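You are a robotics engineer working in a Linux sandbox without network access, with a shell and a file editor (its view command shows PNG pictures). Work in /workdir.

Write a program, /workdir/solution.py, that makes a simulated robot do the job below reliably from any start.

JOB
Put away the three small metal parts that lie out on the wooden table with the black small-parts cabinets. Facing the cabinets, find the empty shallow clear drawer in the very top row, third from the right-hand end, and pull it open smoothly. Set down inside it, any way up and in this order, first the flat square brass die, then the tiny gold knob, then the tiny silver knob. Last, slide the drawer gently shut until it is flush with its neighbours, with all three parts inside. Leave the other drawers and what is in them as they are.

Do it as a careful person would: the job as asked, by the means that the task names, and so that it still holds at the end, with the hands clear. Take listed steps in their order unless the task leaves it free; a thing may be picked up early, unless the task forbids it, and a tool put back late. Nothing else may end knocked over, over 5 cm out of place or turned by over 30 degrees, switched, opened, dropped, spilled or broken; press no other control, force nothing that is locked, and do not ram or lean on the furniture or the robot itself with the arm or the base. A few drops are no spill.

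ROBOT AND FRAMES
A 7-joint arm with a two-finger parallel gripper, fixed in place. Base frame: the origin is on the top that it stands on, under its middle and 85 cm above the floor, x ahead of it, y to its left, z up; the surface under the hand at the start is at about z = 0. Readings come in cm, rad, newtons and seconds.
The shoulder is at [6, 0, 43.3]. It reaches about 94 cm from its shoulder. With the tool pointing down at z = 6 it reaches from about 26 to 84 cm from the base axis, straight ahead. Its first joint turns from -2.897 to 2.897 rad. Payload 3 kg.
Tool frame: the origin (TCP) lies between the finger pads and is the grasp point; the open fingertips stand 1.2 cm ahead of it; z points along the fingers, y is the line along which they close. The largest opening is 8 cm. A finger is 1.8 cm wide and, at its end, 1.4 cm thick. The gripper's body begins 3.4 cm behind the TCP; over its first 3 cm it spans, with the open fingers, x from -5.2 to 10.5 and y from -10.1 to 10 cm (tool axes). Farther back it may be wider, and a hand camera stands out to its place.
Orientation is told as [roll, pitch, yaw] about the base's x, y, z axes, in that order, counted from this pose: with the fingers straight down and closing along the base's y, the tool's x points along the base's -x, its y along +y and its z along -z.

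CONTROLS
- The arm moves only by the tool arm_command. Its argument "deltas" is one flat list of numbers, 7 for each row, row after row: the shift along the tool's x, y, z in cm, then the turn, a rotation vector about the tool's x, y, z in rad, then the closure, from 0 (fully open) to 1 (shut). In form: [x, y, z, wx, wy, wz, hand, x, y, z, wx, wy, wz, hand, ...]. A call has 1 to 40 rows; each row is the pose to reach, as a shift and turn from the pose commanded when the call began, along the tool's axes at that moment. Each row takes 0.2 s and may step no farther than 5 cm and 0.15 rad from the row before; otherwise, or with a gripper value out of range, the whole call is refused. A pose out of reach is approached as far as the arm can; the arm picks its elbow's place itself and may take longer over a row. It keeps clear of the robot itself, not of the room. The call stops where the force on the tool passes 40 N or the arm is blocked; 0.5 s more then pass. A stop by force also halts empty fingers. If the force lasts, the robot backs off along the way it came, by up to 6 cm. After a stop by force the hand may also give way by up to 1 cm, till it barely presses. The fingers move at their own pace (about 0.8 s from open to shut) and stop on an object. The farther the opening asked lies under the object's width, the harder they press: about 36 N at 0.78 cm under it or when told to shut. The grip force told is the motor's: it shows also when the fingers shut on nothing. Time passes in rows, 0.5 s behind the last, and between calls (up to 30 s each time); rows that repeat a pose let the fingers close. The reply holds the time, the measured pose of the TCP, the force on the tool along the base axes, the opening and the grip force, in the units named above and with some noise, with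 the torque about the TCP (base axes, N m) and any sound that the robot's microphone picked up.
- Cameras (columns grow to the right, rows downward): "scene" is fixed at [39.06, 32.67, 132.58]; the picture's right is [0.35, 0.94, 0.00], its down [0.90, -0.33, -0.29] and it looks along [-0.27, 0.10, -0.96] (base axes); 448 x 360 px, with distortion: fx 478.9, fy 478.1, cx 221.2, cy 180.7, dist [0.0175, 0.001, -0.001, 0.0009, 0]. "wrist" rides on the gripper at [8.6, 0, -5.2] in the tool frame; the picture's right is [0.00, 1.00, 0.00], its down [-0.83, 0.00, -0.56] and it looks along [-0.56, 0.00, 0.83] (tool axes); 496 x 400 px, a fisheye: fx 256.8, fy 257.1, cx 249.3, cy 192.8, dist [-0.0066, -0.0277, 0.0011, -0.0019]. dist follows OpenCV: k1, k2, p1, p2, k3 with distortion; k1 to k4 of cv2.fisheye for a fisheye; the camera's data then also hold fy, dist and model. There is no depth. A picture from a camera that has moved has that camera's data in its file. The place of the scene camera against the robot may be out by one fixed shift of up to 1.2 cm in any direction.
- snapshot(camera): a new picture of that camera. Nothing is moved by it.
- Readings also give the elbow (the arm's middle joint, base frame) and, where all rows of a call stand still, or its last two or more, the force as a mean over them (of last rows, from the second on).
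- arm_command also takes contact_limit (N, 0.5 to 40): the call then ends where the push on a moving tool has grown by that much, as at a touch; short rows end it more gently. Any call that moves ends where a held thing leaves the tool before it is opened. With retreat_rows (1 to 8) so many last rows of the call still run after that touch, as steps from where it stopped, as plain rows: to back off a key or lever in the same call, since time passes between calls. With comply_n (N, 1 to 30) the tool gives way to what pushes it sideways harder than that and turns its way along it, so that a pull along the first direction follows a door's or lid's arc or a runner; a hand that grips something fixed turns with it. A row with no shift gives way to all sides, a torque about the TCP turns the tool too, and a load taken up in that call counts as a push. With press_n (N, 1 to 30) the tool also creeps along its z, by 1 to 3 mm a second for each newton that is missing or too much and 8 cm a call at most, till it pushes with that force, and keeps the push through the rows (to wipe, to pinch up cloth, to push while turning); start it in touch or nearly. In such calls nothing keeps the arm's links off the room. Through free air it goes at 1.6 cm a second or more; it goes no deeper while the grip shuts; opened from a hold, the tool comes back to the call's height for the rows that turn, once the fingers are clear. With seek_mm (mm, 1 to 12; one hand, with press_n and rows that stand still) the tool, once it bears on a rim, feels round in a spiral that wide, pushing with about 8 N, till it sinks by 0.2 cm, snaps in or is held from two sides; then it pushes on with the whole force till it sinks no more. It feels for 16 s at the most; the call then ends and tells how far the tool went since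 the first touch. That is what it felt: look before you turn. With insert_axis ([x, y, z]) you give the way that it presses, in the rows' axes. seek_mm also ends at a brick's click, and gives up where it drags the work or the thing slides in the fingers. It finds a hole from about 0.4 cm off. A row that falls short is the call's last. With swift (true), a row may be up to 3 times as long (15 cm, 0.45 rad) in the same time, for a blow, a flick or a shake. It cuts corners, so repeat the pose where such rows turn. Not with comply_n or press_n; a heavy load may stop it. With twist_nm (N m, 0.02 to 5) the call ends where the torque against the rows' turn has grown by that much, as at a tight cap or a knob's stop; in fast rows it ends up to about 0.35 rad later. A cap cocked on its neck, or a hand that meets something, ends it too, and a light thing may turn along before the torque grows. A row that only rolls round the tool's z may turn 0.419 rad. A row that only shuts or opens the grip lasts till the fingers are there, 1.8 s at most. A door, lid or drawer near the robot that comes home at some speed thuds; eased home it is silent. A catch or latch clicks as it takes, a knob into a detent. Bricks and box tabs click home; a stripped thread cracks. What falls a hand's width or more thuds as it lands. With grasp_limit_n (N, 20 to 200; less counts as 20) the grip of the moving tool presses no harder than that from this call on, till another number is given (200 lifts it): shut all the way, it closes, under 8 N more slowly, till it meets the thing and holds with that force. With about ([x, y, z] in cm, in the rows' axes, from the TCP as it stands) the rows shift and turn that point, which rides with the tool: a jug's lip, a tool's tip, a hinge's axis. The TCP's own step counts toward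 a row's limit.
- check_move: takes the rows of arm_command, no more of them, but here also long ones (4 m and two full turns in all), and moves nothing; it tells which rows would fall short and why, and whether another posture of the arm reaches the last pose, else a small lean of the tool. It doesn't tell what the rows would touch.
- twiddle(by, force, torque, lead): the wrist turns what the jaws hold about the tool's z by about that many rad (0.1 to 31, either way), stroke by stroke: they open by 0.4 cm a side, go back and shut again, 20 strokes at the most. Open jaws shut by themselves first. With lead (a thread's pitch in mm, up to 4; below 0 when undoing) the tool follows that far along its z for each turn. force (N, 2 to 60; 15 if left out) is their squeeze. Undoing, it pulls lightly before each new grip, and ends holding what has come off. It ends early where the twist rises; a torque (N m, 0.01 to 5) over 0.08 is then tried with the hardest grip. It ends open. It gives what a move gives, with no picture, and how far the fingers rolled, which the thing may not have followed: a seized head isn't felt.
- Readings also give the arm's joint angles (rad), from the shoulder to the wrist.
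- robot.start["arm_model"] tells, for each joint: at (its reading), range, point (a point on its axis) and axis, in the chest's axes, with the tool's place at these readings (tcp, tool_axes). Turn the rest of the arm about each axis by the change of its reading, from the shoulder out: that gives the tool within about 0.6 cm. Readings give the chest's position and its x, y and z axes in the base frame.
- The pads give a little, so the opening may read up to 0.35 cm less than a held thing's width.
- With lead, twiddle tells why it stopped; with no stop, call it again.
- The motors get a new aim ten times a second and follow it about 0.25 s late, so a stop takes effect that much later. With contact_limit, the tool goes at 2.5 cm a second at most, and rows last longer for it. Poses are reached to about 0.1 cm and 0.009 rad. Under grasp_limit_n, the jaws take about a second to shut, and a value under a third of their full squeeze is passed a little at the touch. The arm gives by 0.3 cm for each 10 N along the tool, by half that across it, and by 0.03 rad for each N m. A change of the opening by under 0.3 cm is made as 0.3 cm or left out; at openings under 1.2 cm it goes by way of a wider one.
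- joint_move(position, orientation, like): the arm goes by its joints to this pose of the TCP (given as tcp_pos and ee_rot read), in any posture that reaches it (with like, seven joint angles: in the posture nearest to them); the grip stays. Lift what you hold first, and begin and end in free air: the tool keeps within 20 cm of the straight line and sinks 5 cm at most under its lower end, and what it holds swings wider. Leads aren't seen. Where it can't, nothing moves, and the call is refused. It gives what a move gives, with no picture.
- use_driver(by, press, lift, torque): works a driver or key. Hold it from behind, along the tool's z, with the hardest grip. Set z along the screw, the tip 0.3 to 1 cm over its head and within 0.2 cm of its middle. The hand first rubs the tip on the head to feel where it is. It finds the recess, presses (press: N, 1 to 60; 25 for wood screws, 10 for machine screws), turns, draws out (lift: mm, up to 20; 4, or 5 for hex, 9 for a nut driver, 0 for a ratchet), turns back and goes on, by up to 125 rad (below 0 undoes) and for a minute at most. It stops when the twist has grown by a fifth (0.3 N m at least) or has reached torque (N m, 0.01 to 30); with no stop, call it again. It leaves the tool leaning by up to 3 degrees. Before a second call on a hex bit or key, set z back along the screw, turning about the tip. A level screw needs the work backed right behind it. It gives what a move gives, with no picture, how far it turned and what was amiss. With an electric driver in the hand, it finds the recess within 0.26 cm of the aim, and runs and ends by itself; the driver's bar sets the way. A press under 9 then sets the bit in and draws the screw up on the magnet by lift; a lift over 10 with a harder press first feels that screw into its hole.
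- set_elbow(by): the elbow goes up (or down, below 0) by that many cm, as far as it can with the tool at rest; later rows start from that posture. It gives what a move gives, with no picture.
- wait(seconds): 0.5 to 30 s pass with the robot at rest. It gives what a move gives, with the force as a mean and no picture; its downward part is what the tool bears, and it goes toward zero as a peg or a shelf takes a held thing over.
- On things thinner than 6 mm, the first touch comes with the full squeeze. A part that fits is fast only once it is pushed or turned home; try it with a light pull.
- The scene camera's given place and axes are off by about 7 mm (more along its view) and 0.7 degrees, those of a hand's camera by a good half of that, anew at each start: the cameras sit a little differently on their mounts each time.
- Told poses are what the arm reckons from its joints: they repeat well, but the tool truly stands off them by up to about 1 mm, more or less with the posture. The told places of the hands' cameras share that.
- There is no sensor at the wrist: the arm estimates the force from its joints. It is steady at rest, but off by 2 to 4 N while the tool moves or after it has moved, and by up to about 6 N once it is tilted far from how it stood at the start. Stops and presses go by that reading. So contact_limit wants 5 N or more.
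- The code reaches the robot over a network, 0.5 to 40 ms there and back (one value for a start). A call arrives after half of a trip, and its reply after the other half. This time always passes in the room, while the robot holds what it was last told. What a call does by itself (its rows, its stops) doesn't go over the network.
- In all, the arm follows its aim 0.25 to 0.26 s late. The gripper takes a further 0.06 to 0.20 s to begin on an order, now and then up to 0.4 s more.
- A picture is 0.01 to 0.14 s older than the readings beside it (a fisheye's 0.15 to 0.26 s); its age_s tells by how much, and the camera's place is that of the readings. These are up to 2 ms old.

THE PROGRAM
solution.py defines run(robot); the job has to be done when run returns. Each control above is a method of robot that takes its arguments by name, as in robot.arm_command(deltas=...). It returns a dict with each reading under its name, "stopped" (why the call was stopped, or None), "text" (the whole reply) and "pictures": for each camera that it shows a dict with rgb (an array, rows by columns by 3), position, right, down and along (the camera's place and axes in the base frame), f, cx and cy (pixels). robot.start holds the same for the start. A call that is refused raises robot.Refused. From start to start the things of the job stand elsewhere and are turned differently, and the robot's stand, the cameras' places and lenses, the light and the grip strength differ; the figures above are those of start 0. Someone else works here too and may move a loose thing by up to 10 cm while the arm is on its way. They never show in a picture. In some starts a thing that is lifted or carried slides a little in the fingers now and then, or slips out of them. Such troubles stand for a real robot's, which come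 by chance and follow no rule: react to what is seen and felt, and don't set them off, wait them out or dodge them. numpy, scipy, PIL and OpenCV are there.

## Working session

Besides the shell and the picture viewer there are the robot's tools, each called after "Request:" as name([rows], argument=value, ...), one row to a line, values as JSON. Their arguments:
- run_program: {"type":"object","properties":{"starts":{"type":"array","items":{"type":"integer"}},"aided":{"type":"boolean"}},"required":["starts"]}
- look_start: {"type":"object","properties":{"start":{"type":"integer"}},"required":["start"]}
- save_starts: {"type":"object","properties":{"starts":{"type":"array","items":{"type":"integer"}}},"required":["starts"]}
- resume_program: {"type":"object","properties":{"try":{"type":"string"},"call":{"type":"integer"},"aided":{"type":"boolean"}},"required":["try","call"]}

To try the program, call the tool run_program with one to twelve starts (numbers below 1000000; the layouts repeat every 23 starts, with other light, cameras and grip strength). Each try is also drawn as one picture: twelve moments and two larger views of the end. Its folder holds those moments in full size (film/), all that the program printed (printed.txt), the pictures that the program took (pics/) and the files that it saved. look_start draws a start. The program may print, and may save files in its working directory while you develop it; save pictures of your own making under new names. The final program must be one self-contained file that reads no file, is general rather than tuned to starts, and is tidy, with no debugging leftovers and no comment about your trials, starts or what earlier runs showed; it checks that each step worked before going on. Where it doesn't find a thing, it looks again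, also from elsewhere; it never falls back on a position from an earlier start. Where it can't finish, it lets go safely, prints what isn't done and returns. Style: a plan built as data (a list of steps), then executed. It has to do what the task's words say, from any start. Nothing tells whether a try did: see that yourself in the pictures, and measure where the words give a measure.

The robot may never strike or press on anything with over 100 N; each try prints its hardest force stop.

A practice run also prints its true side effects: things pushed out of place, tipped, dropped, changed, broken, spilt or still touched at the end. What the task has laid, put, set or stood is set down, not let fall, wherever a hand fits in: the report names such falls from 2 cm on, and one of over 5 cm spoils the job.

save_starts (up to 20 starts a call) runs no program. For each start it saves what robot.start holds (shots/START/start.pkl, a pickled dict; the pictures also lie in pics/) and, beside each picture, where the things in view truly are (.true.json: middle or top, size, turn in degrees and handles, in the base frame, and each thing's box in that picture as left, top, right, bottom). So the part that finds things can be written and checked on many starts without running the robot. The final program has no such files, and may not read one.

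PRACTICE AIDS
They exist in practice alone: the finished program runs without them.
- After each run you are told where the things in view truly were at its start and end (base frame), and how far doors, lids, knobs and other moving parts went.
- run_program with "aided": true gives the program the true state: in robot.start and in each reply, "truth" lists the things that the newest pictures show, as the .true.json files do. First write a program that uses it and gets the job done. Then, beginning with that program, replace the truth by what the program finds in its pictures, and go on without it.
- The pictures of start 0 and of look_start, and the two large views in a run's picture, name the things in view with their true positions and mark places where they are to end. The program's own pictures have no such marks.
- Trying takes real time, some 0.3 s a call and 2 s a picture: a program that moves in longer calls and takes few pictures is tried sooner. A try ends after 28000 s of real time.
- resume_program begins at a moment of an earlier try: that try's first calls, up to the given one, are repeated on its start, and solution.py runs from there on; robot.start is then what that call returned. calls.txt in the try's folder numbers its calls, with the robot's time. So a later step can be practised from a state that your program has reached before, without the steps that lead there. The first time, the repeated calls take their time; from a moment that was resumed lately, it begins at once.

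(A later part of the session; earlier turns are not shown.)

```bash
cd /workdir; cat src/c_plan.py src/d_cam.py src/e_cabinet.py
```

```text
# ---------------------------------------------------------------- planning

JOINT_WEIGHT = np.array([1.5, 1.5, 1.2, 1.2, 0.7, 0.7, 0.5])
LINK_GAP = BALL_LINK[None] - BALL_LINK[:, None]
SELF_PAIRS = np.nonzero((LINK_GAP >= 4) | ((BALL_LINK[:, None] == 4) & (BALL_RADIUS < 2.45)[None]))


class Planner:
    """Finds postures and joint-space routes that keep the arm off the room and off itself."""

    def __init__(self, cabinet):
        self.cabinet = cabinet
        self.drawer_out = False
        self.carrying = False
        self.margin = 4.0
        self.rng = np.random.default_rng(1)

    def boxes(self):
        drawer = [[[-4.6, -DRAWER_TRAVEL - 2, DRAWER_FLOOR - 0.6], [4.6, 0, DRAWER_RIM + 0.3]]]
        return np.concatenate([CABINETS, [TABLE + [[0, 0, 0], [0, 0, 2.3]]], SURROUNDINGS]
                              + [drawer] * self.drawer_out)

    def clearance(self, q, with_hand=True):
        """The least gap of each posture. Without the hand, only the arm's links count."""
        centres = ball_centres(q)
        boxes = self.boxes()
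        local = self.cabinet.to_local(centres)
        gap = box_distance(local[..., None, :], boxes[:, 0], boxes[:, 1]).min(-1)
        stand = box_distance(centres, *PLATE)
        for x, y, radius, top in POSTS:
            side = np.hypot(centres[..., 0] - x, centres[..., 1] - y) - radius
            stand = np.minimum(stand, np.maximum(side, centres[..., 2] - top))
        gap = np.minimum(gap, np.where(BALL_LINK > 2, stand, np.inf)) - BALL_RADIUS
        a, b = SELF_PAIRS
        own = np.linalg.norm(centres[..., a, :] - centres[..., b, :], axis=-1) - BALL_RADIUS[a] - BALL_RADIUS[b]
        if not with_hand:
            gap, own = gap[..., ARM_BALLS], own[..., ARM_BALLS[b]]
        return np.minimum(gap.min(-1), own.min(-1) + max(self.margin - 2, 0))

    def room(self, q):
        """Clearance on a journey; a carried part also has to stay over the table."""
        gap = self.clearance(q)
        if self.carrying:
            tcp = self.cabinet.to_local(tool_pose(q)[0])[..., :2]
            gap = np.minimum(gap, -0.4 * box_distance(tcp, TABLE[0, :2], TABLE[1, :2]))
        return gap

    def postures(self, poses, now, hand_gap=0.5):
        """Postures at the first pose from which the arm can glide through the others, as (cost, q)."""
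        seeds = np.vstack([now, now + self.rng.normal(0, 0.5, (15, 7)),
                           self.rng.uniform(JOINT_LOW, JOINT_HIGH, (32, 7))])
        first, ok = solve_postures(*poses[0], seeds, margin=0.25)
        if ok.sum() < 4:
            first, ok = solve_postures(*poses[0], np.vstack([first, seeds]), margin=0.1)
        first = first[ok]
        first = first[self.clearance(first) > hand_gap]
        if not len(first):
            return []
        q, gap, worst_step = first, self.clearance(first, False), np.zeros(len(first))
        slack = np.minimum(q - JOINT_LOW, JOINT_HIGH - q).min(1)
        for begin, end in zip(poses, poses[1:]):
            for pose in poses_between(begin, end, 2.0, 0.12):
                following, ok = solve_postures(*pose, q, rounds=8)
                worst_step = np.maximum(worst_step, abs(following - q).max(1))
                q = following
                gap = np.where(ok, np.minimum(gap, self.clearance(q, False)), -1)
                slack = np.minimum(slack, np.minimum(q - JOINT_LOW, JOINT_HIGH - q).min(1))
        cost = (0.35 * np.linalg.norm((first - now) * JOINT_WEIGHT, axis=1) + 2 * worst_step
                + 0.4 * np.maximum(4 - gap, 0) + 6 * np.maximum(0.25 - slack, 0))
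        good = (gap > 0.8) & (slack > 0.05) & (worst_step < 0.35)
        return sorted(zip(cost[good], first[good]), key=lambda item: item[0])

    def route(self, start, goal):
        """Postures to pass on the way to the goal, or None. The margin tapers toward tight ends."""
        ends = np.array([start, goal])
        end_gaps = self.room(ends) - 0.3

        def safe(q):
            away = np.linalg.norm((q[:, None] - ends) * JOINT_WEIGHT, axis=2)
            return self.room(q) >= np.minimum(self.margin, (end_gaps + 4 * away).min(1))

        def passable(a, b):
            return safe(np.linspace(a, b, int(np.linalg.norm((b - a) * JOINT_WEIGHT) / 0.05) + 2)).all()

        if passable(start, goal):
            return [goal]
        for spread in (0.25, 0.5, 0.9):
            nodes = start + self.rng.random((600, 1)) * (goal - start) + self.rng.normal(0, spread, (600, 7))
            nodes = np.clip(nodes, JOINT_LOW + 0.15, JOINT_HIGH - 0.15)
            nodes = np.vstack([ends, nodes[safe(nodes)][:120]])
            length = np.linalg.norm((nodes[:, None] - nodes) * JOINT_WEIGHT, axis=2)
            length = length ** 1.3 + 0.3
            known = set()
            for _ in range(250):
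                total, before = dijkstra(length, indices=0, return_predecessors=True)
                if np.isinf(total[1]):
                    break
                path = [1]
                while path[0]:
                    path.insert(0, before[path[0]])
                for a, b in zip(path, path[1:]):
                    if (a, b) not in known and not passable(nodes[a], nodes[b]):
                        length[a, b] = length[b, a] = np.inf
                        break
                    known.add((a, b))
                else:
                    route = [start]
                    while len(path) > 1:
                        far = next(i for i in range(len(path) - 1, 0, -1)
                                   if i == 1 or passable(route[-1], nodes[path[i]]))
                        path = path[far:]
                        route.append(nodes[path[0]])
                    return route[1:]
        return None


def poses_between(begin, end, step, angle):
    (p0, r0), (p1, r1) = begin, end
    rotvec = rotvec_of(r0.T @ r1)
    count = int(max(np.linalg.norm(p1 - p0) / step, np.linalg.norm(rotvec) / angle)) + 1
    return [(p0 + t * (p1 - p0), r0 @ turn(t * rotvec)) for t in np.arange(1, count + 1) / count]


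# ---------------------------------------------------------------- moving

class Arm:
    """The robot's controls in terms of base-frame poses, with the latest readings."""

    def __init__(self, robot):
        self.robot = robot
        self.planner = None
        self.note(robot.start)
        self.closure = float(np.clip(1 - self.width / 8, 0, 1))

    def note(self, reply):
        self.position = np.array(reply["tcp_pos"], float)
        self.axes = Rotation.from_euler("xyz", reply["ee_rot"]).as_matrix() @ TOOL_DOWN
        self.q = np.array(reply["joint angles"], float)
        self.width = reply["width"]
        self.force = np.array(reply["ft_force"], float)
        self.stopped = reply.get("stopped")

    def rest(self, seconds=0.5):
        self.note(self.robot.wait(seconds=seconds))

    def snapshot(self, camera="wrist"):
        self.rest()
        return self.robot.snapshot(camera=camera)["pictures"][camera]

    def glide(self, position, axes=None, speed=6.0, eased=False, **options):
        """Move the tool in a straight line at `speed` cm/s. Tells whether it arrived."""
        axes = self.axes if axes is None else axes
        shift, rotvec = (position - self.position) @ self.axes, rotvec_of(self.axes.T @ axes)
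        rows = max(np.linalg.norm(shift) / (0.2 * speed), np.linalg.norm(rotvec) / 0.07) * (1.5 if eased else 1)
        count = min(int(rows) + 1, 40)
        share = np.arange(1, count + 1) / count
        if eased:
            share = share ** 2 * (3 - 2 * share)
        deltas = np.c_[share[:, None] * np.r_[shift, rotvec], np.full(count, self.closure)]
        self.note(self.robot.arm_command(deltas=deltas.ravel().tolist(), **options))
        return not self.stopped and np.linalg.norm(self.position - position) < 0.4

    def set_fingers(self, opening, **options):
        self.closure = float(np.clip(1 - opening / 8, 0, 1))
        self.note(self.robot.arm_command(deltas=([0.0] * 6 + [self.closure]) * 2, **options))

    def hop(self, q):
        position, axes = tool_pose(q)
        angles = Rotation.from_matrix(axes @ TOOL_DOWN).as_euler("xyz")
        try:
            self.note(self.robot.joint_move(position=position.tolist(), orientation=angles.tolist(),
                                            like=q.tolist()))
        except self.robot.Refused:
            return False
        return not self.stopped and abs(self.q - q).max() < 0.15

    def travel(self, goal):
        """Go to a posture through free air, in short joint moves. Tells whether it arrived."""
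        width = self.width
        for _ in range(3):
            route = self.planner.route(self.q, goal)
            if route is None:
                return False
            hops = [q for a, b in zip([self.q] + route, route)
                    for q in np.linspace(a, b, int(abs((b - a) * JOINT_WEIGHT).max() / 0.8) + 2)[1:]]
            for q in hops:
                arrived = self.hop(q)
                if self.planner.carrying and self.width < 0.6 * width:
                    return False
                if not arrived:
                    break
            else:
                return True
        return False

    def take_up(self, options, hand_gap=0.5):
        """Go to the first pose of the cheapest feasible option, each being (cost, poses, tag).

        Returns that option's poses and tag, or None if none can be reached.
        """
        choices = []
        for extra, poses, tag in sorted(options, key=lambda option: option[0]):
            if choices and extra + 0.5 > choices[0][0]:
                break
            choices += [(extra + cost, q, poses, tag)
                        for cost, q in self.planner.postures(poses, self.q, hand_gap)[:3]]
            choices.sort(key=lambda choice: choice[0])
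        width = self.width
        for _, q, poses, tag in choices[:6]:
            if self.travel(q):
                return poses, tag
            if self.planner.carrying and self.width < 0.6 * width:
                break
        return None


# ---------------------------------------------------------------- cameras

class Picture:
    """A picture with the camera that took it. `mount` corrects the camera's told place and axes."""

    def __init__(self, data, mount=np.zeros(6)):
        self.data = data
        self.rgb = data["rgb"]
        told = np.array([data["right"], data["down"], data["along"]], float)
        self.position = np.array(data["position"], float) + mount[:3] @ told
        self.axes = turn(mount[3:]) @ told
        self.focal = np.array([data["f"], data.get("fy", data["f"])])
        self.centre = np.array([data["cx"], data["cy"]])
        self.dist = np.array(data.get("dist", np.zeros(5)), float)
        self.fisheye = data.get("model") == "fisheye"

    def bend(self, angle):
        k, a = self.dist, angle * angle
        return 1 + a * (k[0] + a * (k[1] + a * (k[2] + a * k[3])))

    def project(self, points):
        p = (np.asarray(points, float) - self.position) @ self.axes.T
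        if self.fisheye:
            r = np.hypot(p[..., 0], p[..., 1]) + 1e-9
            angle = np.minimum(np.arctan2(r, p[..., 2]), 1.45)
            flat = p[..., :2] * (angle * self.bend(angle) / r)[..., None]
        else:
            x, y = np.moveaxis(np.clip(p[..., :2] / np.maximum(p[..., 2:], 1e-3), -1.5, 1.5), -1, 0)
            k1, k2, p1, p2, k3 = self.dist
            r = x * x + y * y
            g = 1 + r * (k1 + r * (k2 + r * k3))
            flat = np.stack([x * g + 2 * p1 * x * y + p2 * (r + 2 * x * x),
                             y * g + p1 * (r + 2 * y * y) + 2 * p2 * x * y], -1)
        return flat * self.focal + self.centre

    def rays(self, pixels):
        flat = (np.asarray(pixels, float) - self.centre) / self.focal
        if self.fisheye:
            r = np.linalg.norm(flat, axis=-1, keepdims=True) + 1e-9
            angle = r
            for _ in range(10):
                angle = r / self.bend(angle)
            return np.concatenate([flat * np.sin(angle) / r, np.cos(angle)], -1) @ self.axes
        flat = cv2.undistortPoints(flat.reshape(-1, 1, 2), np.eye(3), self.dist).reshape(flat.shape)
        return unit(np.concatenate([flat, np.ones(flat.shape[:-1] + (1,))], -1)) @ self.axes

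    def at_height(self, pixels, z):
        rays = self.rays(pixels)
        return self.position + rays * (z - self.position[2]) / np.minimum(rays[..., 2:], -1e-3)

    def sample(self, image, points):
        """Values of an image of this picture's size where a grid of points shows in it."""
        pixels = self.project(points).astype(np.float32)
        return cv2.remap(image, pixels[..., 0], pixels[..., 1], cv2.INTER_LINEAR)

    def shows(self, pixels):
        """Whether pixels lie in the picture, clear of the fisheye's rim and of the open hand."""
        x, y = pixels[..., 0], pixels[..., 1]
        height, width = self.rgb.shape[:2]
        inside = (x > 3) & (y > 3) & (x < width - 4) & (y < height - 4)
        if not self.fisheye:
            return inside
        side = abs(x - self.centre[0])
        y = y - self.centre[1]
        return inside & (np.hypot(side, y) < 245) & (y < 150 - side ** 2 / 1100) & ((y < 45) | (side < 65))

    def past_robot(self, points, q):
        """Whether the lines of sight to points miss the arm and its stand."""
        rays, distance = unit(points - self.position), np.linalg.norm(points - self.position, axis=1)
        keep = ARM_BALLS if self.fisheye else slice(None)
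        offset = ball_centres(q)[keep] - self.position
        along = rays @ offset.T
        arm = (along > 0) & ((offset ** 2).sum(1) - along ** 2 < (BALL_RADIUS[keep] + 1) ** 2)
        free = ~(arm & (along < distance[:, None])).any(1)
        posts = [np.array([[x - r, y - r, PLATE[1, 2]], [x + r, y + r, top]]) for x, y, r, top in POSTS[1:]]
        for box in [PLATE + [[-0.4], [0.4]]] + posts:
            free &= box_entry(self.position, rays, *box)[0] > distance
        return free


HAND_CAMERA = np.array([8.6, -0.1, -5.2])
HAND_CAMERA_AXES = np.array([[0, 1, 0], [-0.829, 0, -0.559], [-0.559, 0, 0.829]])


def viewpoint(eye, target, upward):
    """The tool pose that puts the hand camera at `eye`, facing `target`, with `upward` at the top."""
    along = unit(target - eye)
    right = unit(np.cross(along, upward))
    axes = np.array([right, np.cross(along, right), along]).T @ unit(HAND_CAMERA_AXES)
    return eye - axes @ HAND_CAMERA, axes


# ---------------------------------------------------------------- finding the cabinets

# Odds of a dark, a wooden and a grey pixel on: the background, the table, a cabinet's shell, its front.
SURFACE_ODDS = np.log([[0.15, 0.08, 0.77], [0.05, 0.87, 0.08], [0.92, 0.03, 0.05], [0.20, 0.10, 0.70]])


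def sorted_pixels(picture, q):
    """Rays of a spread of pixels off the robot, and whether each is dark (0), wooden (1) or grey (2)."""
    height, width = picture.rgb.shape[:2]
    pixels = np.stack(np.meshgrid(np.arange(4, width, 5), np.arange(4, height, 5)), -1).reshape(-1, 2)
    pixels = pixels[picture.shows(pixels)]
    rays = picture.rays(pixels)
    free = picture.past_robot(picture.position + 500 * rays, q)
    pixels, rays = pixels[free], rays[free]
    colour = cv2.blur(picture.rgb.astype(np.float32), (5, 5))[pixels[:, 1], pixels[:, 0]] + 4
    light = colour.mean(1) / np.percentile(colour.mean(1), 85)
    warmth = np.log(colour[:, 0] / colour[:, 2])
    wooden = warmth > np.percentile(warmth[light > 0.6], 15) + 0.2
    return rays, np.where(light < 0.27, 0, np.where(wooden, 1, 2))


def locate_roughly(views):
    """The cabinet frame that explains the pictures best, and how much better than no furniture."""
    rng = np.random.default_rng(0)
    samples = []
    for picture, q in views:
        rays, kinds = sorted_pixels(picture, q)
        order = rng.permutation(len(kinds))
        gain = (SURFACE_ODDS - SURFACE_ODDS[0])[:, kinds[order]]
        samples.append((picture.position, rays[order].astype(np.float32), gain))

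    def fit(yaw, stands, count):
        """Mean gain in odds for each place of the robot's base in the cabinet frame."""
        axes, total = turn([0, 0, yaw]), 0
        for position, rays, gain in samples:
            origin = (position @ axes + np.c_[stands, np.zeros(len(stands))])[:, None]
            local = rays[:count] @ axes
            surface = np.isfinite(box_entry(origin, local, TABLE[0] * (1, 1, 0.1), TABLE[1])[0]).astype(int)
            nearest = np.inf
            for box in CABINETS:
                distance, face = box_entry(origin, local, *box)
                surface = np.where(distance < nearest, 2 + (face == 1), surface)
                nearest = np.minimum(nearest, distance)
            total = total + gain[surface, np.arange(len(local))].mean(1)
        return total / len(samples)

    stands = np.array(list(itertools.product(np.arange(-65, 31, 5.0), np.arange(-42, -17, 8.0))))
    trials = []
    for yaw in np.arange(0, 2 * np.pi, 0.13):
        gains = fit(yaw, stands, 500)
        trials.append((gains.max(), *stands[gains.argmax()], yaw * 40))
    fits = [minimize(lambda x: -fit(x[2] / 40, x[None, :2], 6000)[0], guess[1:], method="Nelder-Mead",
                     options={"initial_simplex": guess[1:] + 3 * np.eye(4, 3), "xatol": 0.1, "fatol": 1e-3})
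            for guess in sorted(trials)[-3:]]
    best = min(fits, key=lambda result: result.fun)
    yaw = best.x[2] / 40
    x, y, _ = -turn([0, 0, yaw]) @ (*best.x[:2], 0)
    return Frame(x, y, yaw), -best.fun


def find_bars(picture, cabinet, reach):
    """Where pieces of the dark bars between the drawers show: (pixel, point on the bar, its direction)."""
    across, found = np.array([1.0, 0, 0]), []
    pieces = ([((x, BAR_DEPTH, z), across, UP, 1.6) for x in UPRIGHT_BARS for z in ROWS]
              + [((x, BAR_DEPTH, z), UP, across, 2.8) for z in LEVEL_BARS for x in COLUMNS])
    grey = picture.rgb.astype(np.float32).mean(2)
    eye = cabinet.to_local(picture.position)
    offsets = np.arange(-reach - 1.2, reach + 1.21, 0.05)
    for point, normal, along, half in pieces:
        point = np.array(point)
        grid = cabinet.to_base(point + offsets[:, None] * normal + np.linspace(-half, half, 13)[:, None, None] * along)
        pixels = picture.project(grid)
        if not picture.shows(pixels).all() or np.linalg.norm(pixels[6, 20] - pixels[6, 0]) < 3:
            continue
        profile = picture.sample(grey, grid).mean(0)
        k = 24 + profile[24:-24].argmin()
        sides = [profile[k::-1], profile[k:]]
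        light = [np.percentile(side, 80) for side in sides]
        if profile[k] > 0.7 * min(light):
            continue
        edges = []
        for side, level in zip(sides, profile[k] + 0.55 * (np.array(light) - profile[k])):
            i = np.argmax(side > level)
            edges.append(0.05 * np.interp(level, side[i - 1:i + 1], [i - 1, i]))
        if not 0.5 < sum(edges) < 1.9:
            continue
        offset = offsets[k] + (edges[1] - edges[0]) / 2
        if along is UP:  # the drawers' sides show through their fronts and shift the bar toward the viewer
            offset -= 0.14 * np.tanh((eye[0] - point[0]) / -eye[1] / 0.08)
        found.append((picture.project(cabinet.to_base(point + offset * normal)), point, along))
    return found


def locate_exactly(cabinet, shots, mount):
    """Fit the cabinet frame and the hand camera's mount to the bars seen in several hand pictures.

    Returns both, and the number of bar pieces that agree with the fit.
    """
    x = np.r_[cabinet.pose, mount]
    for reach in (2.0, 1.0, 0.6):
        seen = [(shot, find_bars(Picture(shot, x[3:]), Frame(*x[:3]), reach)) for shot in shots]
        seen = [(shot, *map(np.array, zip(*bars))) for shot, bars in seen if bars]
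        if not seen:
            return cabinet, mount, 0

        def misses(x):
            frame, parts = Frame(*x[:3]), []
            for shot, pixels, points, directions in seen:
                picture = Picture(shot, x[3:])
                planes = unit(np.cross(frame.to_base(points) - picture.position, directions @ frame.axes.T))
                parts.append((planes * picture.rays(pixels)).sum(1) * picture.focal[0])
            return np.concatenate(parts + [x[3:6] * 1.5, x[6:] * 60])

        fit = least_squares(misses, x, loss="soft_l1", f_scale=0.4)
        x = fit.x
    return Frame(*x[:3]), x[3:], int((abs(fit.fun[:-6]) < 0.8).sum())
```

```bash
cd /workdir; cat src/f_parts.py src/g_grasp.py
```

```text
# ---------------------------------------------------------------- finding the parts

DIE_HALF, DIE_THICKNESS = 2.0, 1.2
KNOB_RADIUS, BALL_HEIGHT = 0.75, 1.45
YELLOWNESS = {"die": 1, "gold": 1, "silver": -1}

# `centre` is the middle of the die or of a knob's ball. `angle` is the turn of the die, the
# direction of a lying knob's foot, or None for a standing knob.
Part = collections.namedtuple("Part", "kind centre angle score")


def circle(count):
    angles = np.arange(count) * 2 * np.pi / count
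    return np.c_[np.cos(angles), np.sin(angles)]


def disc(centre, normal, radius):
    first = unit(np.cross(normal, (0.3, 0.5, 0.1)))
    return centre + radius * circle(20) @ np.array([first, np.cross(normal, first)])


def solids(part, eye):
    """Point sets whose outlines together make the outline of the part as seen from `eye`."""
    if part.kind == "die":
        corners = np.array(list(itertools.product((-1, 1), repeat=3))) * (DIE_HALF, DIE_HALF, DIE_THICKNESS / 2)
        return [part.centre + corners @ turn(np.radians(part.angle) * UP).T]
    foot = -UP if part.angle is None else turn(np.radians(part.angle) * UP)[:, 0]
    return [disc(part.centre, unit(part.centre - eye), KNOB_RADIUS),
            np.vstack([disc(part.centre + depth * foot, foot, radius) for depth, radius in ((1.45, 0.7), (1.2, 0.66))])]


def read_pixels(image, pixels):
    flat = pixels.reshape(-1, pixels.shape[-2], 2).astype(np.float32)
    values = [cv2.remap(image, part[..., 0], part[..., 1], cv2.INTER_LINEAR, borderMode=cv2.BORDER_REPLICATE)
              for part in np.array_split(flat, len(flat) // 30000 + 1)]
    return np.concatenate(values).reshape(pixels.shape[:-1] + image.shape[2:])


class TableView:
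    """A hand picture of the table, in terms of how each pixel differs from the wood.

    `looks` holds two channels: yellowness beyond that of equally bright wood, and brightness.
    """

    def __init__(self, picture, q, cabinet):
        self.picture, self.q, self.cabinet = picture, q, cabinet
        rgb = cv2.GaussianBlur(picture.rgb.astype(np.float32), (0, 0), 0.7)
        light = rgb[..., :2].mean(2)
        yellow = (light - rgb[..., 2]) / (light + 12)
        pixels = np.indices(light.shape[::-1]).T[::2, ::2]
        table = self.sees(picture.at_height(pixels.reshape(-1, 2), 0.0)).reshape(pixels.shape[:2])
        self.table = cv2.resize(table.astype(np.float32), light.shape[::-1])
        x, y = pixels[table].T
        tint = np.median(yellow)
        if len(x) > 200:
            wood = np.c_[light[y, x], yellow[y, x]][yellow[y, x] > 0.6 * np.percentile(yellow[y, x], 70)]
            curve = [np.median(group, 0) for group in np.array_split(wood[wood[:, 0].argsort()], 8)]
            tint = np.interp(light, *np.transpose(curve))
        self.looks = np.dstack([(yellow - tint) / 0.25, np.log(light + 12) / 0.9]).astype(np.float32)

    def on_table(self, points):
        inside = box_distance(self.cabinet.to_local(points)[..., :2], TABLE[0, :2], TABLE[1, :2] * (1, 0)) < -0.3
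        return inside & (np.hypot(points[..., 0], points[..., 1]) > POSTS[0][2])

    def sees(self, points):
        """Whether points are in plain view, with the table behind them."""
        eye = self.picture.position
        behind = eye + (points - eye) * eye[2] / (eye[2] - points[:, 2:])
        seen = self.on_table(behind) & self.picture.shows(self.picture.project(points))
        seen[seen] = self.picture.past_robot(points[seen], self.q)
        return seen

    def standing_out(self, kind, centres):
        """How much a patch at each centre differs, as that part would, from nearly all of a ring around it."""
        if kind == "die":
            inner, outer = (self.picture.project(centres[:, None] + np.c_[r * circle(12), np.zeros(12)])
                            for r in (1.6, 3.9))
        else:
            pixels = self.picture.project(centres)[:, None]
            scale = self.picture.focal[0] / np.linalg.norm(centres - self.picture.position, axis=1)[:, None, None]
            inner = pixels + scale * np.vstack([0.5 * circle(8), 0.25 * circle(4)])
            outer = pixels + scale * 1.9 * circle(12)
        patch = np.median(read_pixels(self.looks, inner), 1)[:, None]
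        yellow, light = np.moveaxis(patch - read_pixels(cv2.blur(self.looks, (3, 3)), outer), -1, 0)
        sign = YELLOWNESS[kind]
        contrast = np.maximum(sign * yellow, 0) + 0.5 * abs(light) * (sign * patch[..., 0] > 0.15)
        backed = read_pixels(self.table, outer) > 0.5
        lowest = np.sort(np.where(backed, contrast, 9), 1)
        return np.where(backed.sum(1) > 8, lowest[:, 1:4].mean(1), lowest[:, :3].mean(1) * (backed.sum(1) > 4))

    def bare(self, points):
        """Whether the table is bare wood at all of these points that are in view."""
        points = points[self.sees(points)]
        return not len(points) or self.picture.sample(self.looks, points[None])[0, :, 0].min() > -0.25

    def matched(self, part, reach):
        """The part shifted by up to `reach` to where its outline has the most contrast."""
        picture = self.picture
        scale = picture.focal[0] / np.linalg.norm(part.centre - picture.position)
        hulls = [cv2.convexHull(picture.project(solid).astype(np.float32))[:, 0]
                 for solid in solids(part, picture.position)]
        inner, outer = [], []
        for hull in hulls:
            loop = np.vstack([hull, hull[:1]])
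            run = np.r_[0, np.linalg.norm(np.diff(loop, axis=0), axis=1).cumsum()]
            marks = np.linspace(0, run[-1], 36 if part.kind == "die" else 24, endpoint=False)
            before, after = (np.transpose([np.interp((marks + d) % run[-1], run, side) for side in loop.T])
                             for d in (-0.5, 0.5))
            outward = unit(after - before) @ [[0, -1], [1, 0]] * (1.2 + 0.05 * scale)
            for point, step in zip((before + after) / 2, outward):
                if all(cv2.pointPolygonTest(other, (point + step).tolist(), True) < -1 for other in hulls):
                    inner.append(point - step)
                    outer.append(point + step)
        offsets = np.linspace(-reach, reach, 25) * scale
        shifts = np.stack(np.meshgrid(offsets, offsets), -1).reshape(-1, 1, 2)
        step = read_pixels(self.looks, inner + shifts) - read_pixels(self.looks, outer + shifts)
        yellow = YELLOWNESS[part.kind] * step[..., 0]
        score = np.tanh(np.maximum(yellow, -0.3 * yellow) + 0.8 * abs(step[..., 1])).mean(1)
        pixel = picture.project(part.centre) + shifts[score.argmax(), 0]
        return part._replace(centre=picture.at_height(pixel, part.centre[2]), score=score.max())

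    def fit(self, kind, near):
        """The exact pose of a part that shows near a point."""
        pixel = self.picture.project(near)
        if kind == "die":
            guesses = [(DIE_THICKNESS / 2, angle) for angle in range(0, 90, 6)]
        else:
            guesses = [(BALL_HEIGHT, None)] + [(KNOB_RADIUS, angle) for angle in range(0, 360, 20)]
        fits = [self.matched(Part(kind, self.picture.at_height(pixel, z), angle, 0), 1.5) for z, angle in guesses]
        best = max(fits, key=lambda part: part.score * (1.08 if part.angle is None else 1))
        angles = [None] if best.angle is None else best.angle + np.arange(-5, 6) * (1 if kind == "die" else 3)
        return max((self.matched(best._replace(angle=angle), 0.25) for angle in angles), key=lambda part: part.score)


def sightings(views, kind):
    """The likeliest places of a part on the table, as (strength, point), over all views that show them."""
    height, step = (1.0, 0.5) if kind == "die" else (BALL_HEIGHT, 0.3)
    xs, ys = np.arange(TABLE[0, 0], TABLE[1, 0], step), np.arange(TABLE[0, 1], -1, step)
    grid = views[0].cabinet.to_base(np.stack(np.meshgrid(xs, ys, [height]), -1).reshape(-1, 3))
    total, weight = np.zeros((2, len(grid)))
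    for view in views:
        distance = np.linalg.norm(grid - view.picture.position, axis=1)
        seen = distance < 60
        seen[seen] = view.sees(grid[seen])
        if seen.any():
            score = np.zeros(len(grid))
            score[seen] = view.standing_out(kind, grid[seen])
            share = seen * np.minimum(2, (35 / distance) ** 2)
            total += share * np.minimum(ndimage.maximum_filter(score.reshape(len(ys), -1), 3).ravel(), 1.5)
            weight += share
    strength = ndimage.uniform_filter((total / (weight + 0.3)).reshape(len(ys), -1), 3).ravel()
    found = []
    for _ in range(5):
        best = strength.argmax()
        found.append((strength[best], grid[best]))
        strength = strength * (np.linalg.norm(grid - grid[best], axis=1) > 2.5)
    return found


def spot(views, kind, ignored, least):
    """The best-supported pose of a part in these views, leaving out the (point, radius) in `ignored`."""
    best = None
    for strength, point in sightings(views, kind):
        showing = [view for view in views if view.sees(point[None])[0]]
        if strength < least or not showing or any(np.linalg.norm((point - p)[:2]) < r for p, r in ignored):
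            continue
        part = max((view.fit(kind, point) for view in showing), key=lambda part: part.score)
        if strength * part.score > least:
            least, best = strength * part.score, part
    return best


# ---------------------------------------------------------------- grasps

FINGER_TIP, FINGER_HALF = 1.2, 0.9
APPROACH_OPENING = {"die": 6.2, "gold": 3.8, "silver": 3.8}
HELD_WIDTH = {"die": (3.5, 4.4), "gold": (1.0, 2.4), "silver": (1.0, 2.4)}

Grasp = collections.namedtuple("Grasp", "heading tilt")


def shell(*sections):
    """Points on a solid that runs through rectangles given as (z, x from, x to, y from, y to)."""
    points = []
    for a, b in zip(sections, sections[1:]):
        for z, x0, x1, y0, y1 in np.linspace(a, b, int(abs(a[0] - b[0]) / 0.5) + 2):
            points += [(x, y, z) for x in (x0, x1) for y in np.linspace(y0, y1, int((y1 - y0) / 0.6) + 2)]
            points += [(x, y, z) for y in (y0, y1) for x in np.linspace(x0, x1, int((x1 - x0) / 0.6) + 2)]
    return np.array(points)


FINGER = shell((1.2, -0.9, 0.9, 0, 1.3), (-0.8, -0.9, 0.9, 0, 1.5), (-2.4, -1.05, 1.05, 0.5, 2.5),
               (-3.7, -1.05, 1.05, 0.5, 2.6))
HAND_BODY = np.vstack([
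    shell((-3.6, -1.9, 1.9, -9.5, 9.4), (-4.5, -2.05, 2.05, -10.1, 10), (-10.4, -3.0, 3.0, -9.6, 9.0)),
    shell((-4.5, -5.25, -2.8, -1.6, 1.6), (-8, -5.25, -2.8, -1.6, 1.6)),
    shell((0, -1.35, 1.35, -1.55, 1.35), (-2.6, -1.35, 1.35, -1.55, 1.35)) @ turn([0, 0.593, 0]) + HAND_CAMERA])


def hand_gap(position, axes, opening, cabinet, others):
    """The least gap between the hand and the stand, the cabinets, the table or other parts."""
    finger = FINGER + (0, opening / 2, 0)
    points = np.vstack([HAND_BODY, finger, finger * (1, -1, 1)]) @ axes.T + position
    gaps = [box_distance(points, *PLATE), points[:len(HAND_BODY), 2] + 0.3, -cabinet.to_local(points)[:, 1]]
    gaps += [np.maximum(np.hypot(points[:, 0] - x, points[:, 1] - y) - radius, points[:, 2] - top)
             for x, y, radius, top in POSTS]
    gaps += [np.linalg.norm(points - part.centre, axis=1) - (2.9 if part.kind == "die" else 1.2) for part in others]
    return min(gap.min() for gap in gaps)


def grasp_pose(part, grasp, floor):
    """The tool pose for taking a part, with the fingertips no lower than `floor`.

    Parts are taken near the fingertips, so that they reach down to the drawer's floor.
    """
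    axes = tool_axes(*grasp)
    tilt = np.radians(grasp.tilt)
    ahead = turn(np.radians(grasp.heading) * UP)[:, 0]
    lowest = floor + FINGER_TIP * np.cos(tilt) + FINGER_HALF * np.sin(tilt)
    if part.kind == "die":
        position = part.centre - 2.0 * np.sin(tilt) * ahead
        return np.r_[position[:2], lowest + 0.25 * (grasp.tilt < 10)], axes
    position = part.centre - 0.5 * axes[:, 2]
    return np.r_[position[:2], max(position[2], lowest)], axes


def grasp_options(part, cabinet, others):
    """Ways to take a part, as (cost, poses from the look to the lift, grasp)."""
    inward = np.degrees(np.arctan2(-part.centre[1], 6 - part.centre[0]))
    if part.kind == "die":
        headings, tilts = part.angle + np.arange(0, 360, 90), {33: 0, 20: 0.4, 45: 0.4, 0: 0.9}
    elif part.angle is None:
        headings, tilts = inward + np.arange(0, 360, 22.5), {0: 0, 18: 0.3, 33: 0.6, 48: 0.9}
    else:
        headings, tilts = part.angle + np.arange(0, 360, 90), {0: 0, 18: 0.3, 33: 0.6, 48: 0.9}
    options = []
    for heading, (tilt, cost) in itertools.product(headings, tilts.items()):
        grasp = Grasp(heading, tilt)
        position, axes = grasp_pose(part, grasp, 0.25)
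        above = position - 7 * axes[:, 2] + 2.5 * np.sin(np.radians(tilt)) * UP
        gap = min(hand_gap(p, axes, APPROACH_OPENING[part.kind], cabinet, others)
                  for p in np.linspace(position, above, 3))
        if gap > 0.5:
            twist = 1 - np.cos(np.radians(heading - inward))
            options.append((cost + 0.2 * twist + 0.5 * max(2 - gap, 0), [(above, axes), (position, axes)], grasp))
    return options
```

```bash
cd /workdir; cat src/h_job.py; cat dev/lib.py dev/data.py dev/handm.py
```

```text
# ---------------------------------------------------------------- the job

RIGHT, INWARD = np.array([1.0, 0, 0]), np.array([0, 1.0, 0])

# Places of the hand camera in the cabinet frame: eye, target, and what may be at the picture's top.
FRONT_VIEWS = [((14, -22, 55), (5, 0, 42), (UP, UP - RIGHT)),
               ((14, -24, 40), (4, 0, 34), (-RIGHT, RIGHT, UP - RIGHT))]
TABLE_VIEWS = [((12, -17, 38), (9, -7, 8), (-RIGHT, -RIGHT - INWARD, INWARD)),
               ((8, -27, 36), (6, -25, 0), (-INWARD, -INWARD - RIGHT, RIGHT - INWARD)),
               ((20, -32, 30), (11, -30, 0), (-RIGHT, -RIGHT - INWARD, INWARD - RIGHT))]
SPARE_VIEWS = [((14, -38, 34), (14, -32, 0), (INWARD, RIGHT, INWARD - RIGHT)),
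               ((-6, -30, 30), (-14, -28, 0), (-RIGHT, INWARD, -INWARD)),
               ((-16, -16, 34), (-24, -12, 0), (-RIGHT, -INWARD, INWARD))]
STRADDLE = 6.8
DRAWER_SPOTS = {"die": 5.3, "gold": 10.4, "silver": 8.4}
NAMES = {"die": "brass die", "gold": "gold knob", "silver": "silver knob"}


class Job:
    def __init__(self, robot):
        self.robot = robot
        self.arm = Arm(robot)
        self.cabinet = None
        self.mount = np.zeros(6)
        self.shots = []        # hand pictures that show the drawers' fronts
        self.seen = {}         # where the parts on the table were last seen
        self.front_touch = None
        self.grasp = None

    # ----- looking

    def use_frame(self, cabinet):
        self.cabinet = self.arm.planner.cabinet = cabinet

    def look_from(self, eye, target, tops):
        """A hand picture and the posture that it was taken in, or None if the place is out of reach."""
        frame = self.cabinet
        options = [(0.4 * i, [viewpoint(frame.to_base(eye), frame.to_base(target), frame.axes @ top)], None)
                   for i, top in enumerate(tops)]
        if self.arm.take_up(options, self.arm.planner.margin):
            return self.arm.snapshot(), self.arm.q
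        return None

    def table_view(self, shot, q):
        return TableView(Picture(shot, self.mount), q, self.cabinet)

    def refit(self):
        cabinet, mount, agreeing = locate_exactly(self.cabinet, self.shots, self.mount)
        print("refit", cabinet.pose, mount, agreeing)  # DEBUG
        if agreeing >= 40:
            self.use_frame(cabinet)
            self.mount = mount
        return agreeing >= 40

    def find_cabinets(self):
        arm = self.arm
        views = [(Picture(self.robot.start["pictures"][camera]), arm.q) for camera in ("scene", "wrist")]
        for swing in (0.7, -1.4, None):
            cabinet, gain = locate_roughly(views)
            if gain > 0.15:
                break
            if swing is None:
                raise Trouble("the cabinets are not in sight")
            arm.glide(arm.position + 3 * UP, turn(swing * UP) @ arm.axes, contact_limit=10)
            views = [(Picture(arm.snapshot(camera)), arm.q) for camera in ("scene", "wrist")]
        arm.planner = Planner(cabinet)
        self.use_frame(cabinet)
        arm.set_fingers(8)
        for place in FRONT_VIEWS:
            look = self.look_from(*place)
            if look:
                self.shots.append(look[0])
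                views.append((Picture(look[0]), look[1]))
                self.use_frame(locate_roughly(views[1:])[0])
                arm.planner.margin = 2.5
        if not self.shots:
            raise Trouble("the cabinets' front cannot be looked at")

    def survey(self):
        """Look the table over; the same pictures fix the cabinets' place and the camera's mount."""
        looks = []
        for count, place in enumerate(TABLE_VIEWS + SPARE_VIEWS, 1):
            look = self.look_from(*place)
            if look:
                looks.append(look)
                self.shots.append(look[0])
            if count >= len(TABLE_VIEWS) and looks and self.refit():
                break
        else:
            raise Trouble("the grid of drawers is not recognised")
        views = [self.table_view(*look) for look in looks]
        for kind in NAMES:
            part = spot(views, kind, self.taken_places(kind), 0.3)
            if part:
                self.seen[kind] = part
        for kind in NAMES:
            if kind not in self.seen:
                self.search(kind)
        print("seen", self.seen)  # DEBUG

    def taken_places(self, kind):
        return [(part.centre, 3.3 if other == "die" else 1.4) for other, part in self.seen.items()
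                if other != kind and (other == "die" or kind == "die" or other == "gold")]

    def search(self, kind, rejected=()):
        """Look for a part from one place after another, also under the rim of the robot's stand."""
        base = self.cabinet.to_local(np.zeros(3))
        low = [(base + eye, base + target, (-RIGHT, RIGHT, -INWARD))
               for eye, target in (((40, 2, 19), (15, 0, 0)), ((34, 16, 15), (8, 12, 0)))]
        self.arm.set_fingers(8)
        views = []
        places = TABLE_VIEWS[1:] + low + SPARE_VIEWS + TABLE_VIEWS[:1]
        for place in places:
            look = self.look_from(*place)
            if look:
                views.append(self.table_view(*look))
                part = spot(views[-1:], kind, self.taken_places(kind) + list(rejected), 0.35)
                if part:
                    break
        else:
            part = spot(views, kind, self.taken_places(kind) + list(rejected), 0.15) if views else None
        if part:
            self.seen[kind] = part
        return part

    # ----- the drawer

    def front_pose(self, pitch, out):
        """The fingertips astride the tab and touching the front of a drawer that stands `out` cm out."""
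        angle = np.radians(pitch)
        reach = FINGER_TIP * np.cos(angle) + FINGER_HALF * np.sin(angle)
        height = TAB_HEIGHT + 0.6 * np.sin(angle)
        return self.cabinet.to_base([0, -reach - out, height]), tool_axes(self.cabinet.heading + 90, 90 - pitch)

    def face_drawer(self, begin, end, pitches):
        """Stand before the drawer's front so that it can be slid from `begin` to `end`. Gives the pitch."""
        options = []
        for pitch in pitches:
            (first, axes), (last, _) = self.front_pose(pitch, begin), self.front_pose(pitch, end)
            poses = [(p, axes) for p in (first - 6.5 * axes[:, 2], first, last, last - 6.5 * axes[:, 2])]
            options.append((0.015 * abs(pitch - 20), poses, pitch))
        reached = self.arm.take_up(options)
        if not reached:
            raise Trouble("the drawer is out of reach")
        return reached[1]

    def feel_front(self, pitch):
        """Creep on until the drawer's front stops the fingertips. Gives how far out it stands."""
        arm = self.arm
        for _ in range(3):
            arm.glide(*self.front_pose(pitch, -0.7), speed=0.4, contact_limit=7)
            out = (self.front_pose(pitch, 0)[0] - arm.position) @ self.cabinet.axes[:, 1]
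            print("feel", out, arm.stopped, arm.force)  # DEBUG
            if arm.stopped and out < 0.45:
                break
        return out

    def open_drawer(self):
        arm = self.arm
        pitch = self.face_drawer(0, DRAWER_TRAVEL, (20, 30, 45, 55))
        self.shots.append(arm.snapshot())
        self.refit()
        arm.closure = 1 - STRADDLE / 8
        arm.glide(*self.front_pose(pitch, 2.4))
        if not arm.glide(*self.front_pose(pitch, 0.55), speed=2, contact_limit=8):
            raise Trouble("the fingers do not fit round the drawer's tab")
        out = self.feel_front(pitch)
        if abs(out) > 0.6:
            raise Trouble("the drawer's front is not where it was seen")
        self.use_frame(Frame(*self.cabinet.to_base(-out * INWARD)[:2], self.cabinet.pose[2]))
        arm.glide(*self.front_pose(pitch, 0.2), speed=1)
        arm.set_fingers(0, grasp_limit_n=40)
        print("tab", arm.width, arm.force @ self.cabinet.axes, self.cabinet.to_local(arm.position))  # DEBUG
        if abs(arm.width - TAB_WIDTH) > 0.45:
            raise Trouble("the drawer's tab is not in the grip")
        arm.planner.drawer_out = True
        pulled = arm.glide(*self.front_pose(pitch, DRAWER_TRAVEL + 0.2), speed=3.5, eased=True)
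        print("pulled", arm.width, arm.force @ self.cabinet.axes, self.cabinet.to_local(arm.position))  # DEBUG
        if not pulled or abs(arm.width - TAB_WIDTH) > 0.45:
            raise Trouble("the drawer did not come out")
        arm.set_fingers(STRADDLE)
        arm.glide(arm.position - 6.5 * arm.axes[:, 2], eased=True)

    def shut_drawer(self):
        arm = self.arm
        arm.set_fingers(STRADDLE)
        pitch = self.face_drawer(DRAWER_TRAVEL, 0, (20, 30, 45, 55))
        arm.glide(*self.front_pose(pitch, DRAWER_TRAVEL + 2.4))
        arm.glide(*self.front_pose(pitch, DRAWER_TRAVEL + 0.3), speed=2, contact_limit=10)
        arm.glide(*self.front_pose(pitch, 0.6), speed=3, eased=True)
        out = self.feel_front(pitch)
        arm.glide(*self.front_pose(pitch, max(out, 0) + 2.2), speed=3)
        arm.glide(arm.position - 5 * arm.axes[:, 2])
        if out > 0.2:
            raise Trouble("the drawer stands out by %.1f cm" % out)
        arm.planner.drawer_out = False

    # ----- the parts

    def holds(self, kind):
        low, high = HELD_WIDTH[kind]
        return low < self.arm.width < high

    def pick_up(self, kind, rejected):
        """Go to the part, look at it closely and lift it. Tells whether it is in the hand."""
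        arm = self.arm
        arm.set_fingers(8)
        part = self.seen.pop(kind)
        for _ in range(4):
            reached = arm.take_up(grasp_options(part, self.cabinet, self.seen.values()))
            if not reached:
                raise Trouble("the %s is out of reach" % NAMES[kind])
            (above, _), (planned, _) = reached[0]
            grasp, expected = reached[1], part
            view = self.table_view(arm.snapshot(), arm.q)
            part = spot([view], kind, self.taken_places(kind), 0.3)
            print("close", grasp, part)  # DEBUG
            if part is None:
                rejected.append((expected.centre, 1.5))
                return False
            if (part.angle is None) != (expected.angle is None):
                continue
            twist = 0 if part.angle is None else (part.angle - expected.angle + 45) % 90 - 45
            if np.linalg.norm(part.centre - expected.centre) < 1.3 and abs(twist) < 12:
                break
        else:
            return False
        self.grasp = grasp = grasp._replace(heading=grasp.heading + twist)
        sweep = part.centre * (1, 1, 0) + np.outer([-3.5, -2.9, 2.9, 3.5], tool_axes(*grasp)[:, 1])
        position, axes = grasp_pose(part, grasp, 0.25 if view.bare(sweep) else 0.45)
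        back = above - planned
        arm.closure = 1 - APPROACH_OPENING[kind] / 8
        arm.glide(position + 0.4 * back, axes, eased=True)
        if arm.glide(position, axes, speed=2, contact_limit=8):
            arm.set_fingers(0, grasp_limit_n=200)
        print("grip", arm.width, arm.stopped, arm.position, position)  # DEBUG
        if not self.holds(kind):
            arm.set_fingers(APPROACH_OPENING[kind])
        arm.glide(position + back, axes, eased=True)
        print("lift", arm.width, arm.stopped)  # DEBUG
        return arm.closure == 1 and self.holds(kind)

    def drop_off_options(self, kind):
        """Poses above and in the drawer. The die lies across it, and the fingers close along it."""
        depth, options = DRAWER_SPOTS[kind], []
        if kind == "die":
            side = 1.8 * np.sin(np.radians(self.grasp.tilt))
            ways = [(0, 180, 4, (-side, -depth, 56.4)), (0.2, 0, -4, (side, -depth, 56.4))]
        else:
            ways = [(0, 270, 0, (0, -depth, 55.8)), (0.8, 90, 0, (0, -depth, 56.1))]
        for cost, heading, roll, place in ways:
            position, axes = self.cabinet.to_base(place), tool_axes(self.cabinet.heading + heading, 0, roll)
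            options.append((cost, [(position + 9 * UP, axes), (position, axes)], None))
        return options

    def set_down(self, kind):
        """Carry the part to the drawer and set it down there. Tells whether it got there in the grip."""
        arm = self.arm
        arm.planner.carrying = True
        reached = arm.take_up(self.drop_off_options(kind))
        arm.planner.carrying = False
        print("carried", arm.width, arm.stopped)  # DEBUG
        if not self.holds(kind):
            return False
        if not reached:
            raise Trouble("there is no way to carry the %s to the drawer" % NAMES[kind])
        (above, axes), (position, _) = reached[0]
        if arm.glide(position + 3 * UP, axes, speed=2.5, contact_limit=7):
            arm.glide(position, axes, speed=0.8, contact_limit=6)
        print("down", self.cabinet.to_local(arm.position), arm.width, arm.stopped, arm.force)  # DEBUG
        inside = arm.position[2] < DRAWER_RIM - 0.5
        if inside:
            arm.set_fingers(max(arm.width + 0.7, 2.1))
        arm.glide(above, axes, eased=True)
        return inside

    def put_away(self, kind):
        rejected = []
        for _ in range(7):
            if kind not in self.seen and not self.search(kind, rejected):
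                raise Trouble("the %s is nowhere in sight" % NAMES[kind])
            if self.pick_up(kind, rejected) and self.set_down(kind):
                self.arm.snapshot()  # DEBUG
                return
        raise Trouble("the %s could not be got into the drawer" % NAMES[kind])

    def let_go(self):
        pass


PLAN = [
    ("find the cabinets", Job.find_cabinets, ()),
    ("look the table over", Job.survey, ()),
    ("pull the drawer open", Job.open_drawer, ()),
    ("put the brass die into the drawer", Job.put_away, ("die",)),
    ("put the gold knob into the drawer", Job.put_away, ("gold",)),
    ("put the silver knob into the drawer", Job.put_away, ("silver",)),
    ("slide the drawer shut", Job.shut_drawer, ()),
]


def run(robot):
    job = Job(robot)
    for done, (_, step, arguments) in enumerate(PLAN):
        try:
            step(job, *arguments)
        except (Trouble, robot.Refused) as trouble:
            job.let_go()
            print("Stopped: %s. Not done: %s." % (trouble, "; ".join(name for name, *_ in PLAN[done:])))
            return
    print("The three parts are in the drawer, and it is shut.")
import sys,glob,json,pickle,os
import numpy as np
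np.set_printoptions(precision=2,suppress=True,linewidth=200)
def build(parts=None):
    src=''.join(open(f).read() for f in sorted(glob.glob('/workdir/src/*.py')))
    return src
G={}
exec(compile(build(),'sol','exec'),G)
globals().update({k:v for k,v in G.items() if not k.startswith('__')})
STARTS=sorted(int(s) for s in os.listdir('/workdir/shots'))
def start_of(s): return pickle.load(open(f'/workdir/shots/{s}/start.pkl','rb'))
def things(s):
    T=[]
    for s2 in STARTS:
        if s2%23!=s%23: continue
        for cam in('scene','wrist'):
            for t in json.load(open(f'/workdir/shots/{s2}/pics/000_{cam}.true.json'))['things']:
                if not any(o['name']==t['name'] and o.get('centre')==t.get('centre') for o in T): T.append(t)
    return T
def true_frame(s):
    t=[t for t in things(s) if t['name'].startswith('third top second')][0]
    n=np.array(t['axis'][:2]); n/=np.linalg.norm(n); O=np.array(t['handles'][0][:2])-0.95*n
    return Frame(O[0],O[1],np.arctan2(n[0],-n[1]))
def load_pic(path,mount=np.zeros(6)):
    d=json.load(open(path[:-4]+'.json')); d['rgb']=cv2.imread(path)[:,:,::-1].copy(); return Picture(d,mount)
def save(path,im): cv2.imwrite(path,np.ascontiguousarray(im[:,:,::-1]) if im.ndim==3 else im)
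def sheet(L,cols):
    h=max(i.shape[0] for i in L);w=max(i.shape[1] for i in L)
    L=[cv2.copyMakeBorder(i,0,h-i.shape[0],0,w-i.shape[1],0) for i in L]
    while len(L)%cols: L.append(np.zeros_like(L[0]))
    return np.vstack([np.hstack(L[i:i+cols]) for i in range(0,len(L),cols)])
from lib import *
def survey(s,run='013'):
    f=f'/tmp/sv_{run}_{s}.pkl'
    if os.path.exists(f): 
        shots,parts,pose,m=pickle.load(open(f,'rb')); return shots,parts,Frame(*pose),m
    shots,parts,pose=pickle.load(open(f'/workdir/runs/{run}_start{s}/survey.pkl','rb'))
    F,m,n=locate_exactly(Frame(*pose),[x[1] for x in shots if x[0][0] in 'ATBCDEF'],np.zeros(6))
    pickle.dump((shots,parts,F.pose,m),open(f,'wb')); return shots,parts,F,m
S8=(12,18,4,11,7,20,33,45)
import numpy as np
from scipy.spatial.transform import Rotation as Rot
def loft(secs,n=0.5):
    """surface points of a solid through rectangular sections (z,x0,x1,y0,y1)"""
    P=[]
    for a,b in zip(secs[:-1],secs[1:]):
        for t in np.linspace(0,1,int(abs(a[0]-b[0])/n)+2):
            z,x0,x1,y0,y1=np.array(a)*(1-t)+np.array(b)*t
            for y in np.linspace(y0,y1,int(abs(y1-y0)/n)+2): P+=[(x0,y,z),(x1,y,z)]
            for x in np.linspace(x0,x1,int(abs(x1-x0)/n)+2): P+=[(x,y0,z),(x,y1,z)]
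    return np.array(P)
def hand(w,n=0.5):
    f=loft([(1.2,-.9,.9,0,1.3),(-.8,-.9,.9,0,1.5),(-2.4,-1.05,1.05,0.5,2.5),(-3.7,-1.05,1.05,0.5,2.6)],n)+[0,w/2,0]
    body=loft([(-3.7,-1.9,1.9,-9.5,9.4),(-4.5,-2.05,2.05,-10.1,10),(-10.4,-2.5,2.5,-9.6,9.0)],n)
    body[:,0]*=1+0.27*np.clip((-body[:,2]-4.5)/5.9,0,1)*np.clip((10-abs(body[:,1]))/8,0,1)
    box=loft([(-4.5,-5.25,-2.8,-1.6,1.6),(-8,-5.25,-2.8,-1.6,1.6)],n)
    C=np.array([[.83,0,.56],[0,1,0],[-.56,0,.83]])
    cam=loft([(0,-1.35,1.35,-1.55,1.35),(-2.6,-1.35,1.35,-1.55,1.35)],n)@C+[8.6,0,-5.2]
    st=np.concatenate([np.linspace([8.2,y,-7+dz],[2.6,y,-10+dz],14) for y in(-.6,.6) for dz in (-.5,.5)])
    a=np.linspace(0,2*np.pi,24,endpoint=False)
    l7=np.concatenate([np.c_[r*np.cos(a),r*np.sin(a),0*a+z] for r,z in ((3.2,-10.4),(4.4,-11.4),(4.4,-13),(4.4,-16),(4.4,-19),(4.4,-22),(4.4,-27))])
    grip=loft([(-10.7,-2.8,2.8,-9.3,-4),(-13.6,-2.8,2.8,-9,-4)],n*2)
    return dict(fp=f,fm=f*[1,-1,1],body=body,box=box,cam=cam,st=st,l7=l7,grip=grip)
def sdbox(P,lo,hi):
    d=np.maximum(np.array(lo)-P,P-np.array(hi)); return np.linalg.norm(np.maximum(d,0),axis=-1)+np.minimum(d.max(-1),0)
```

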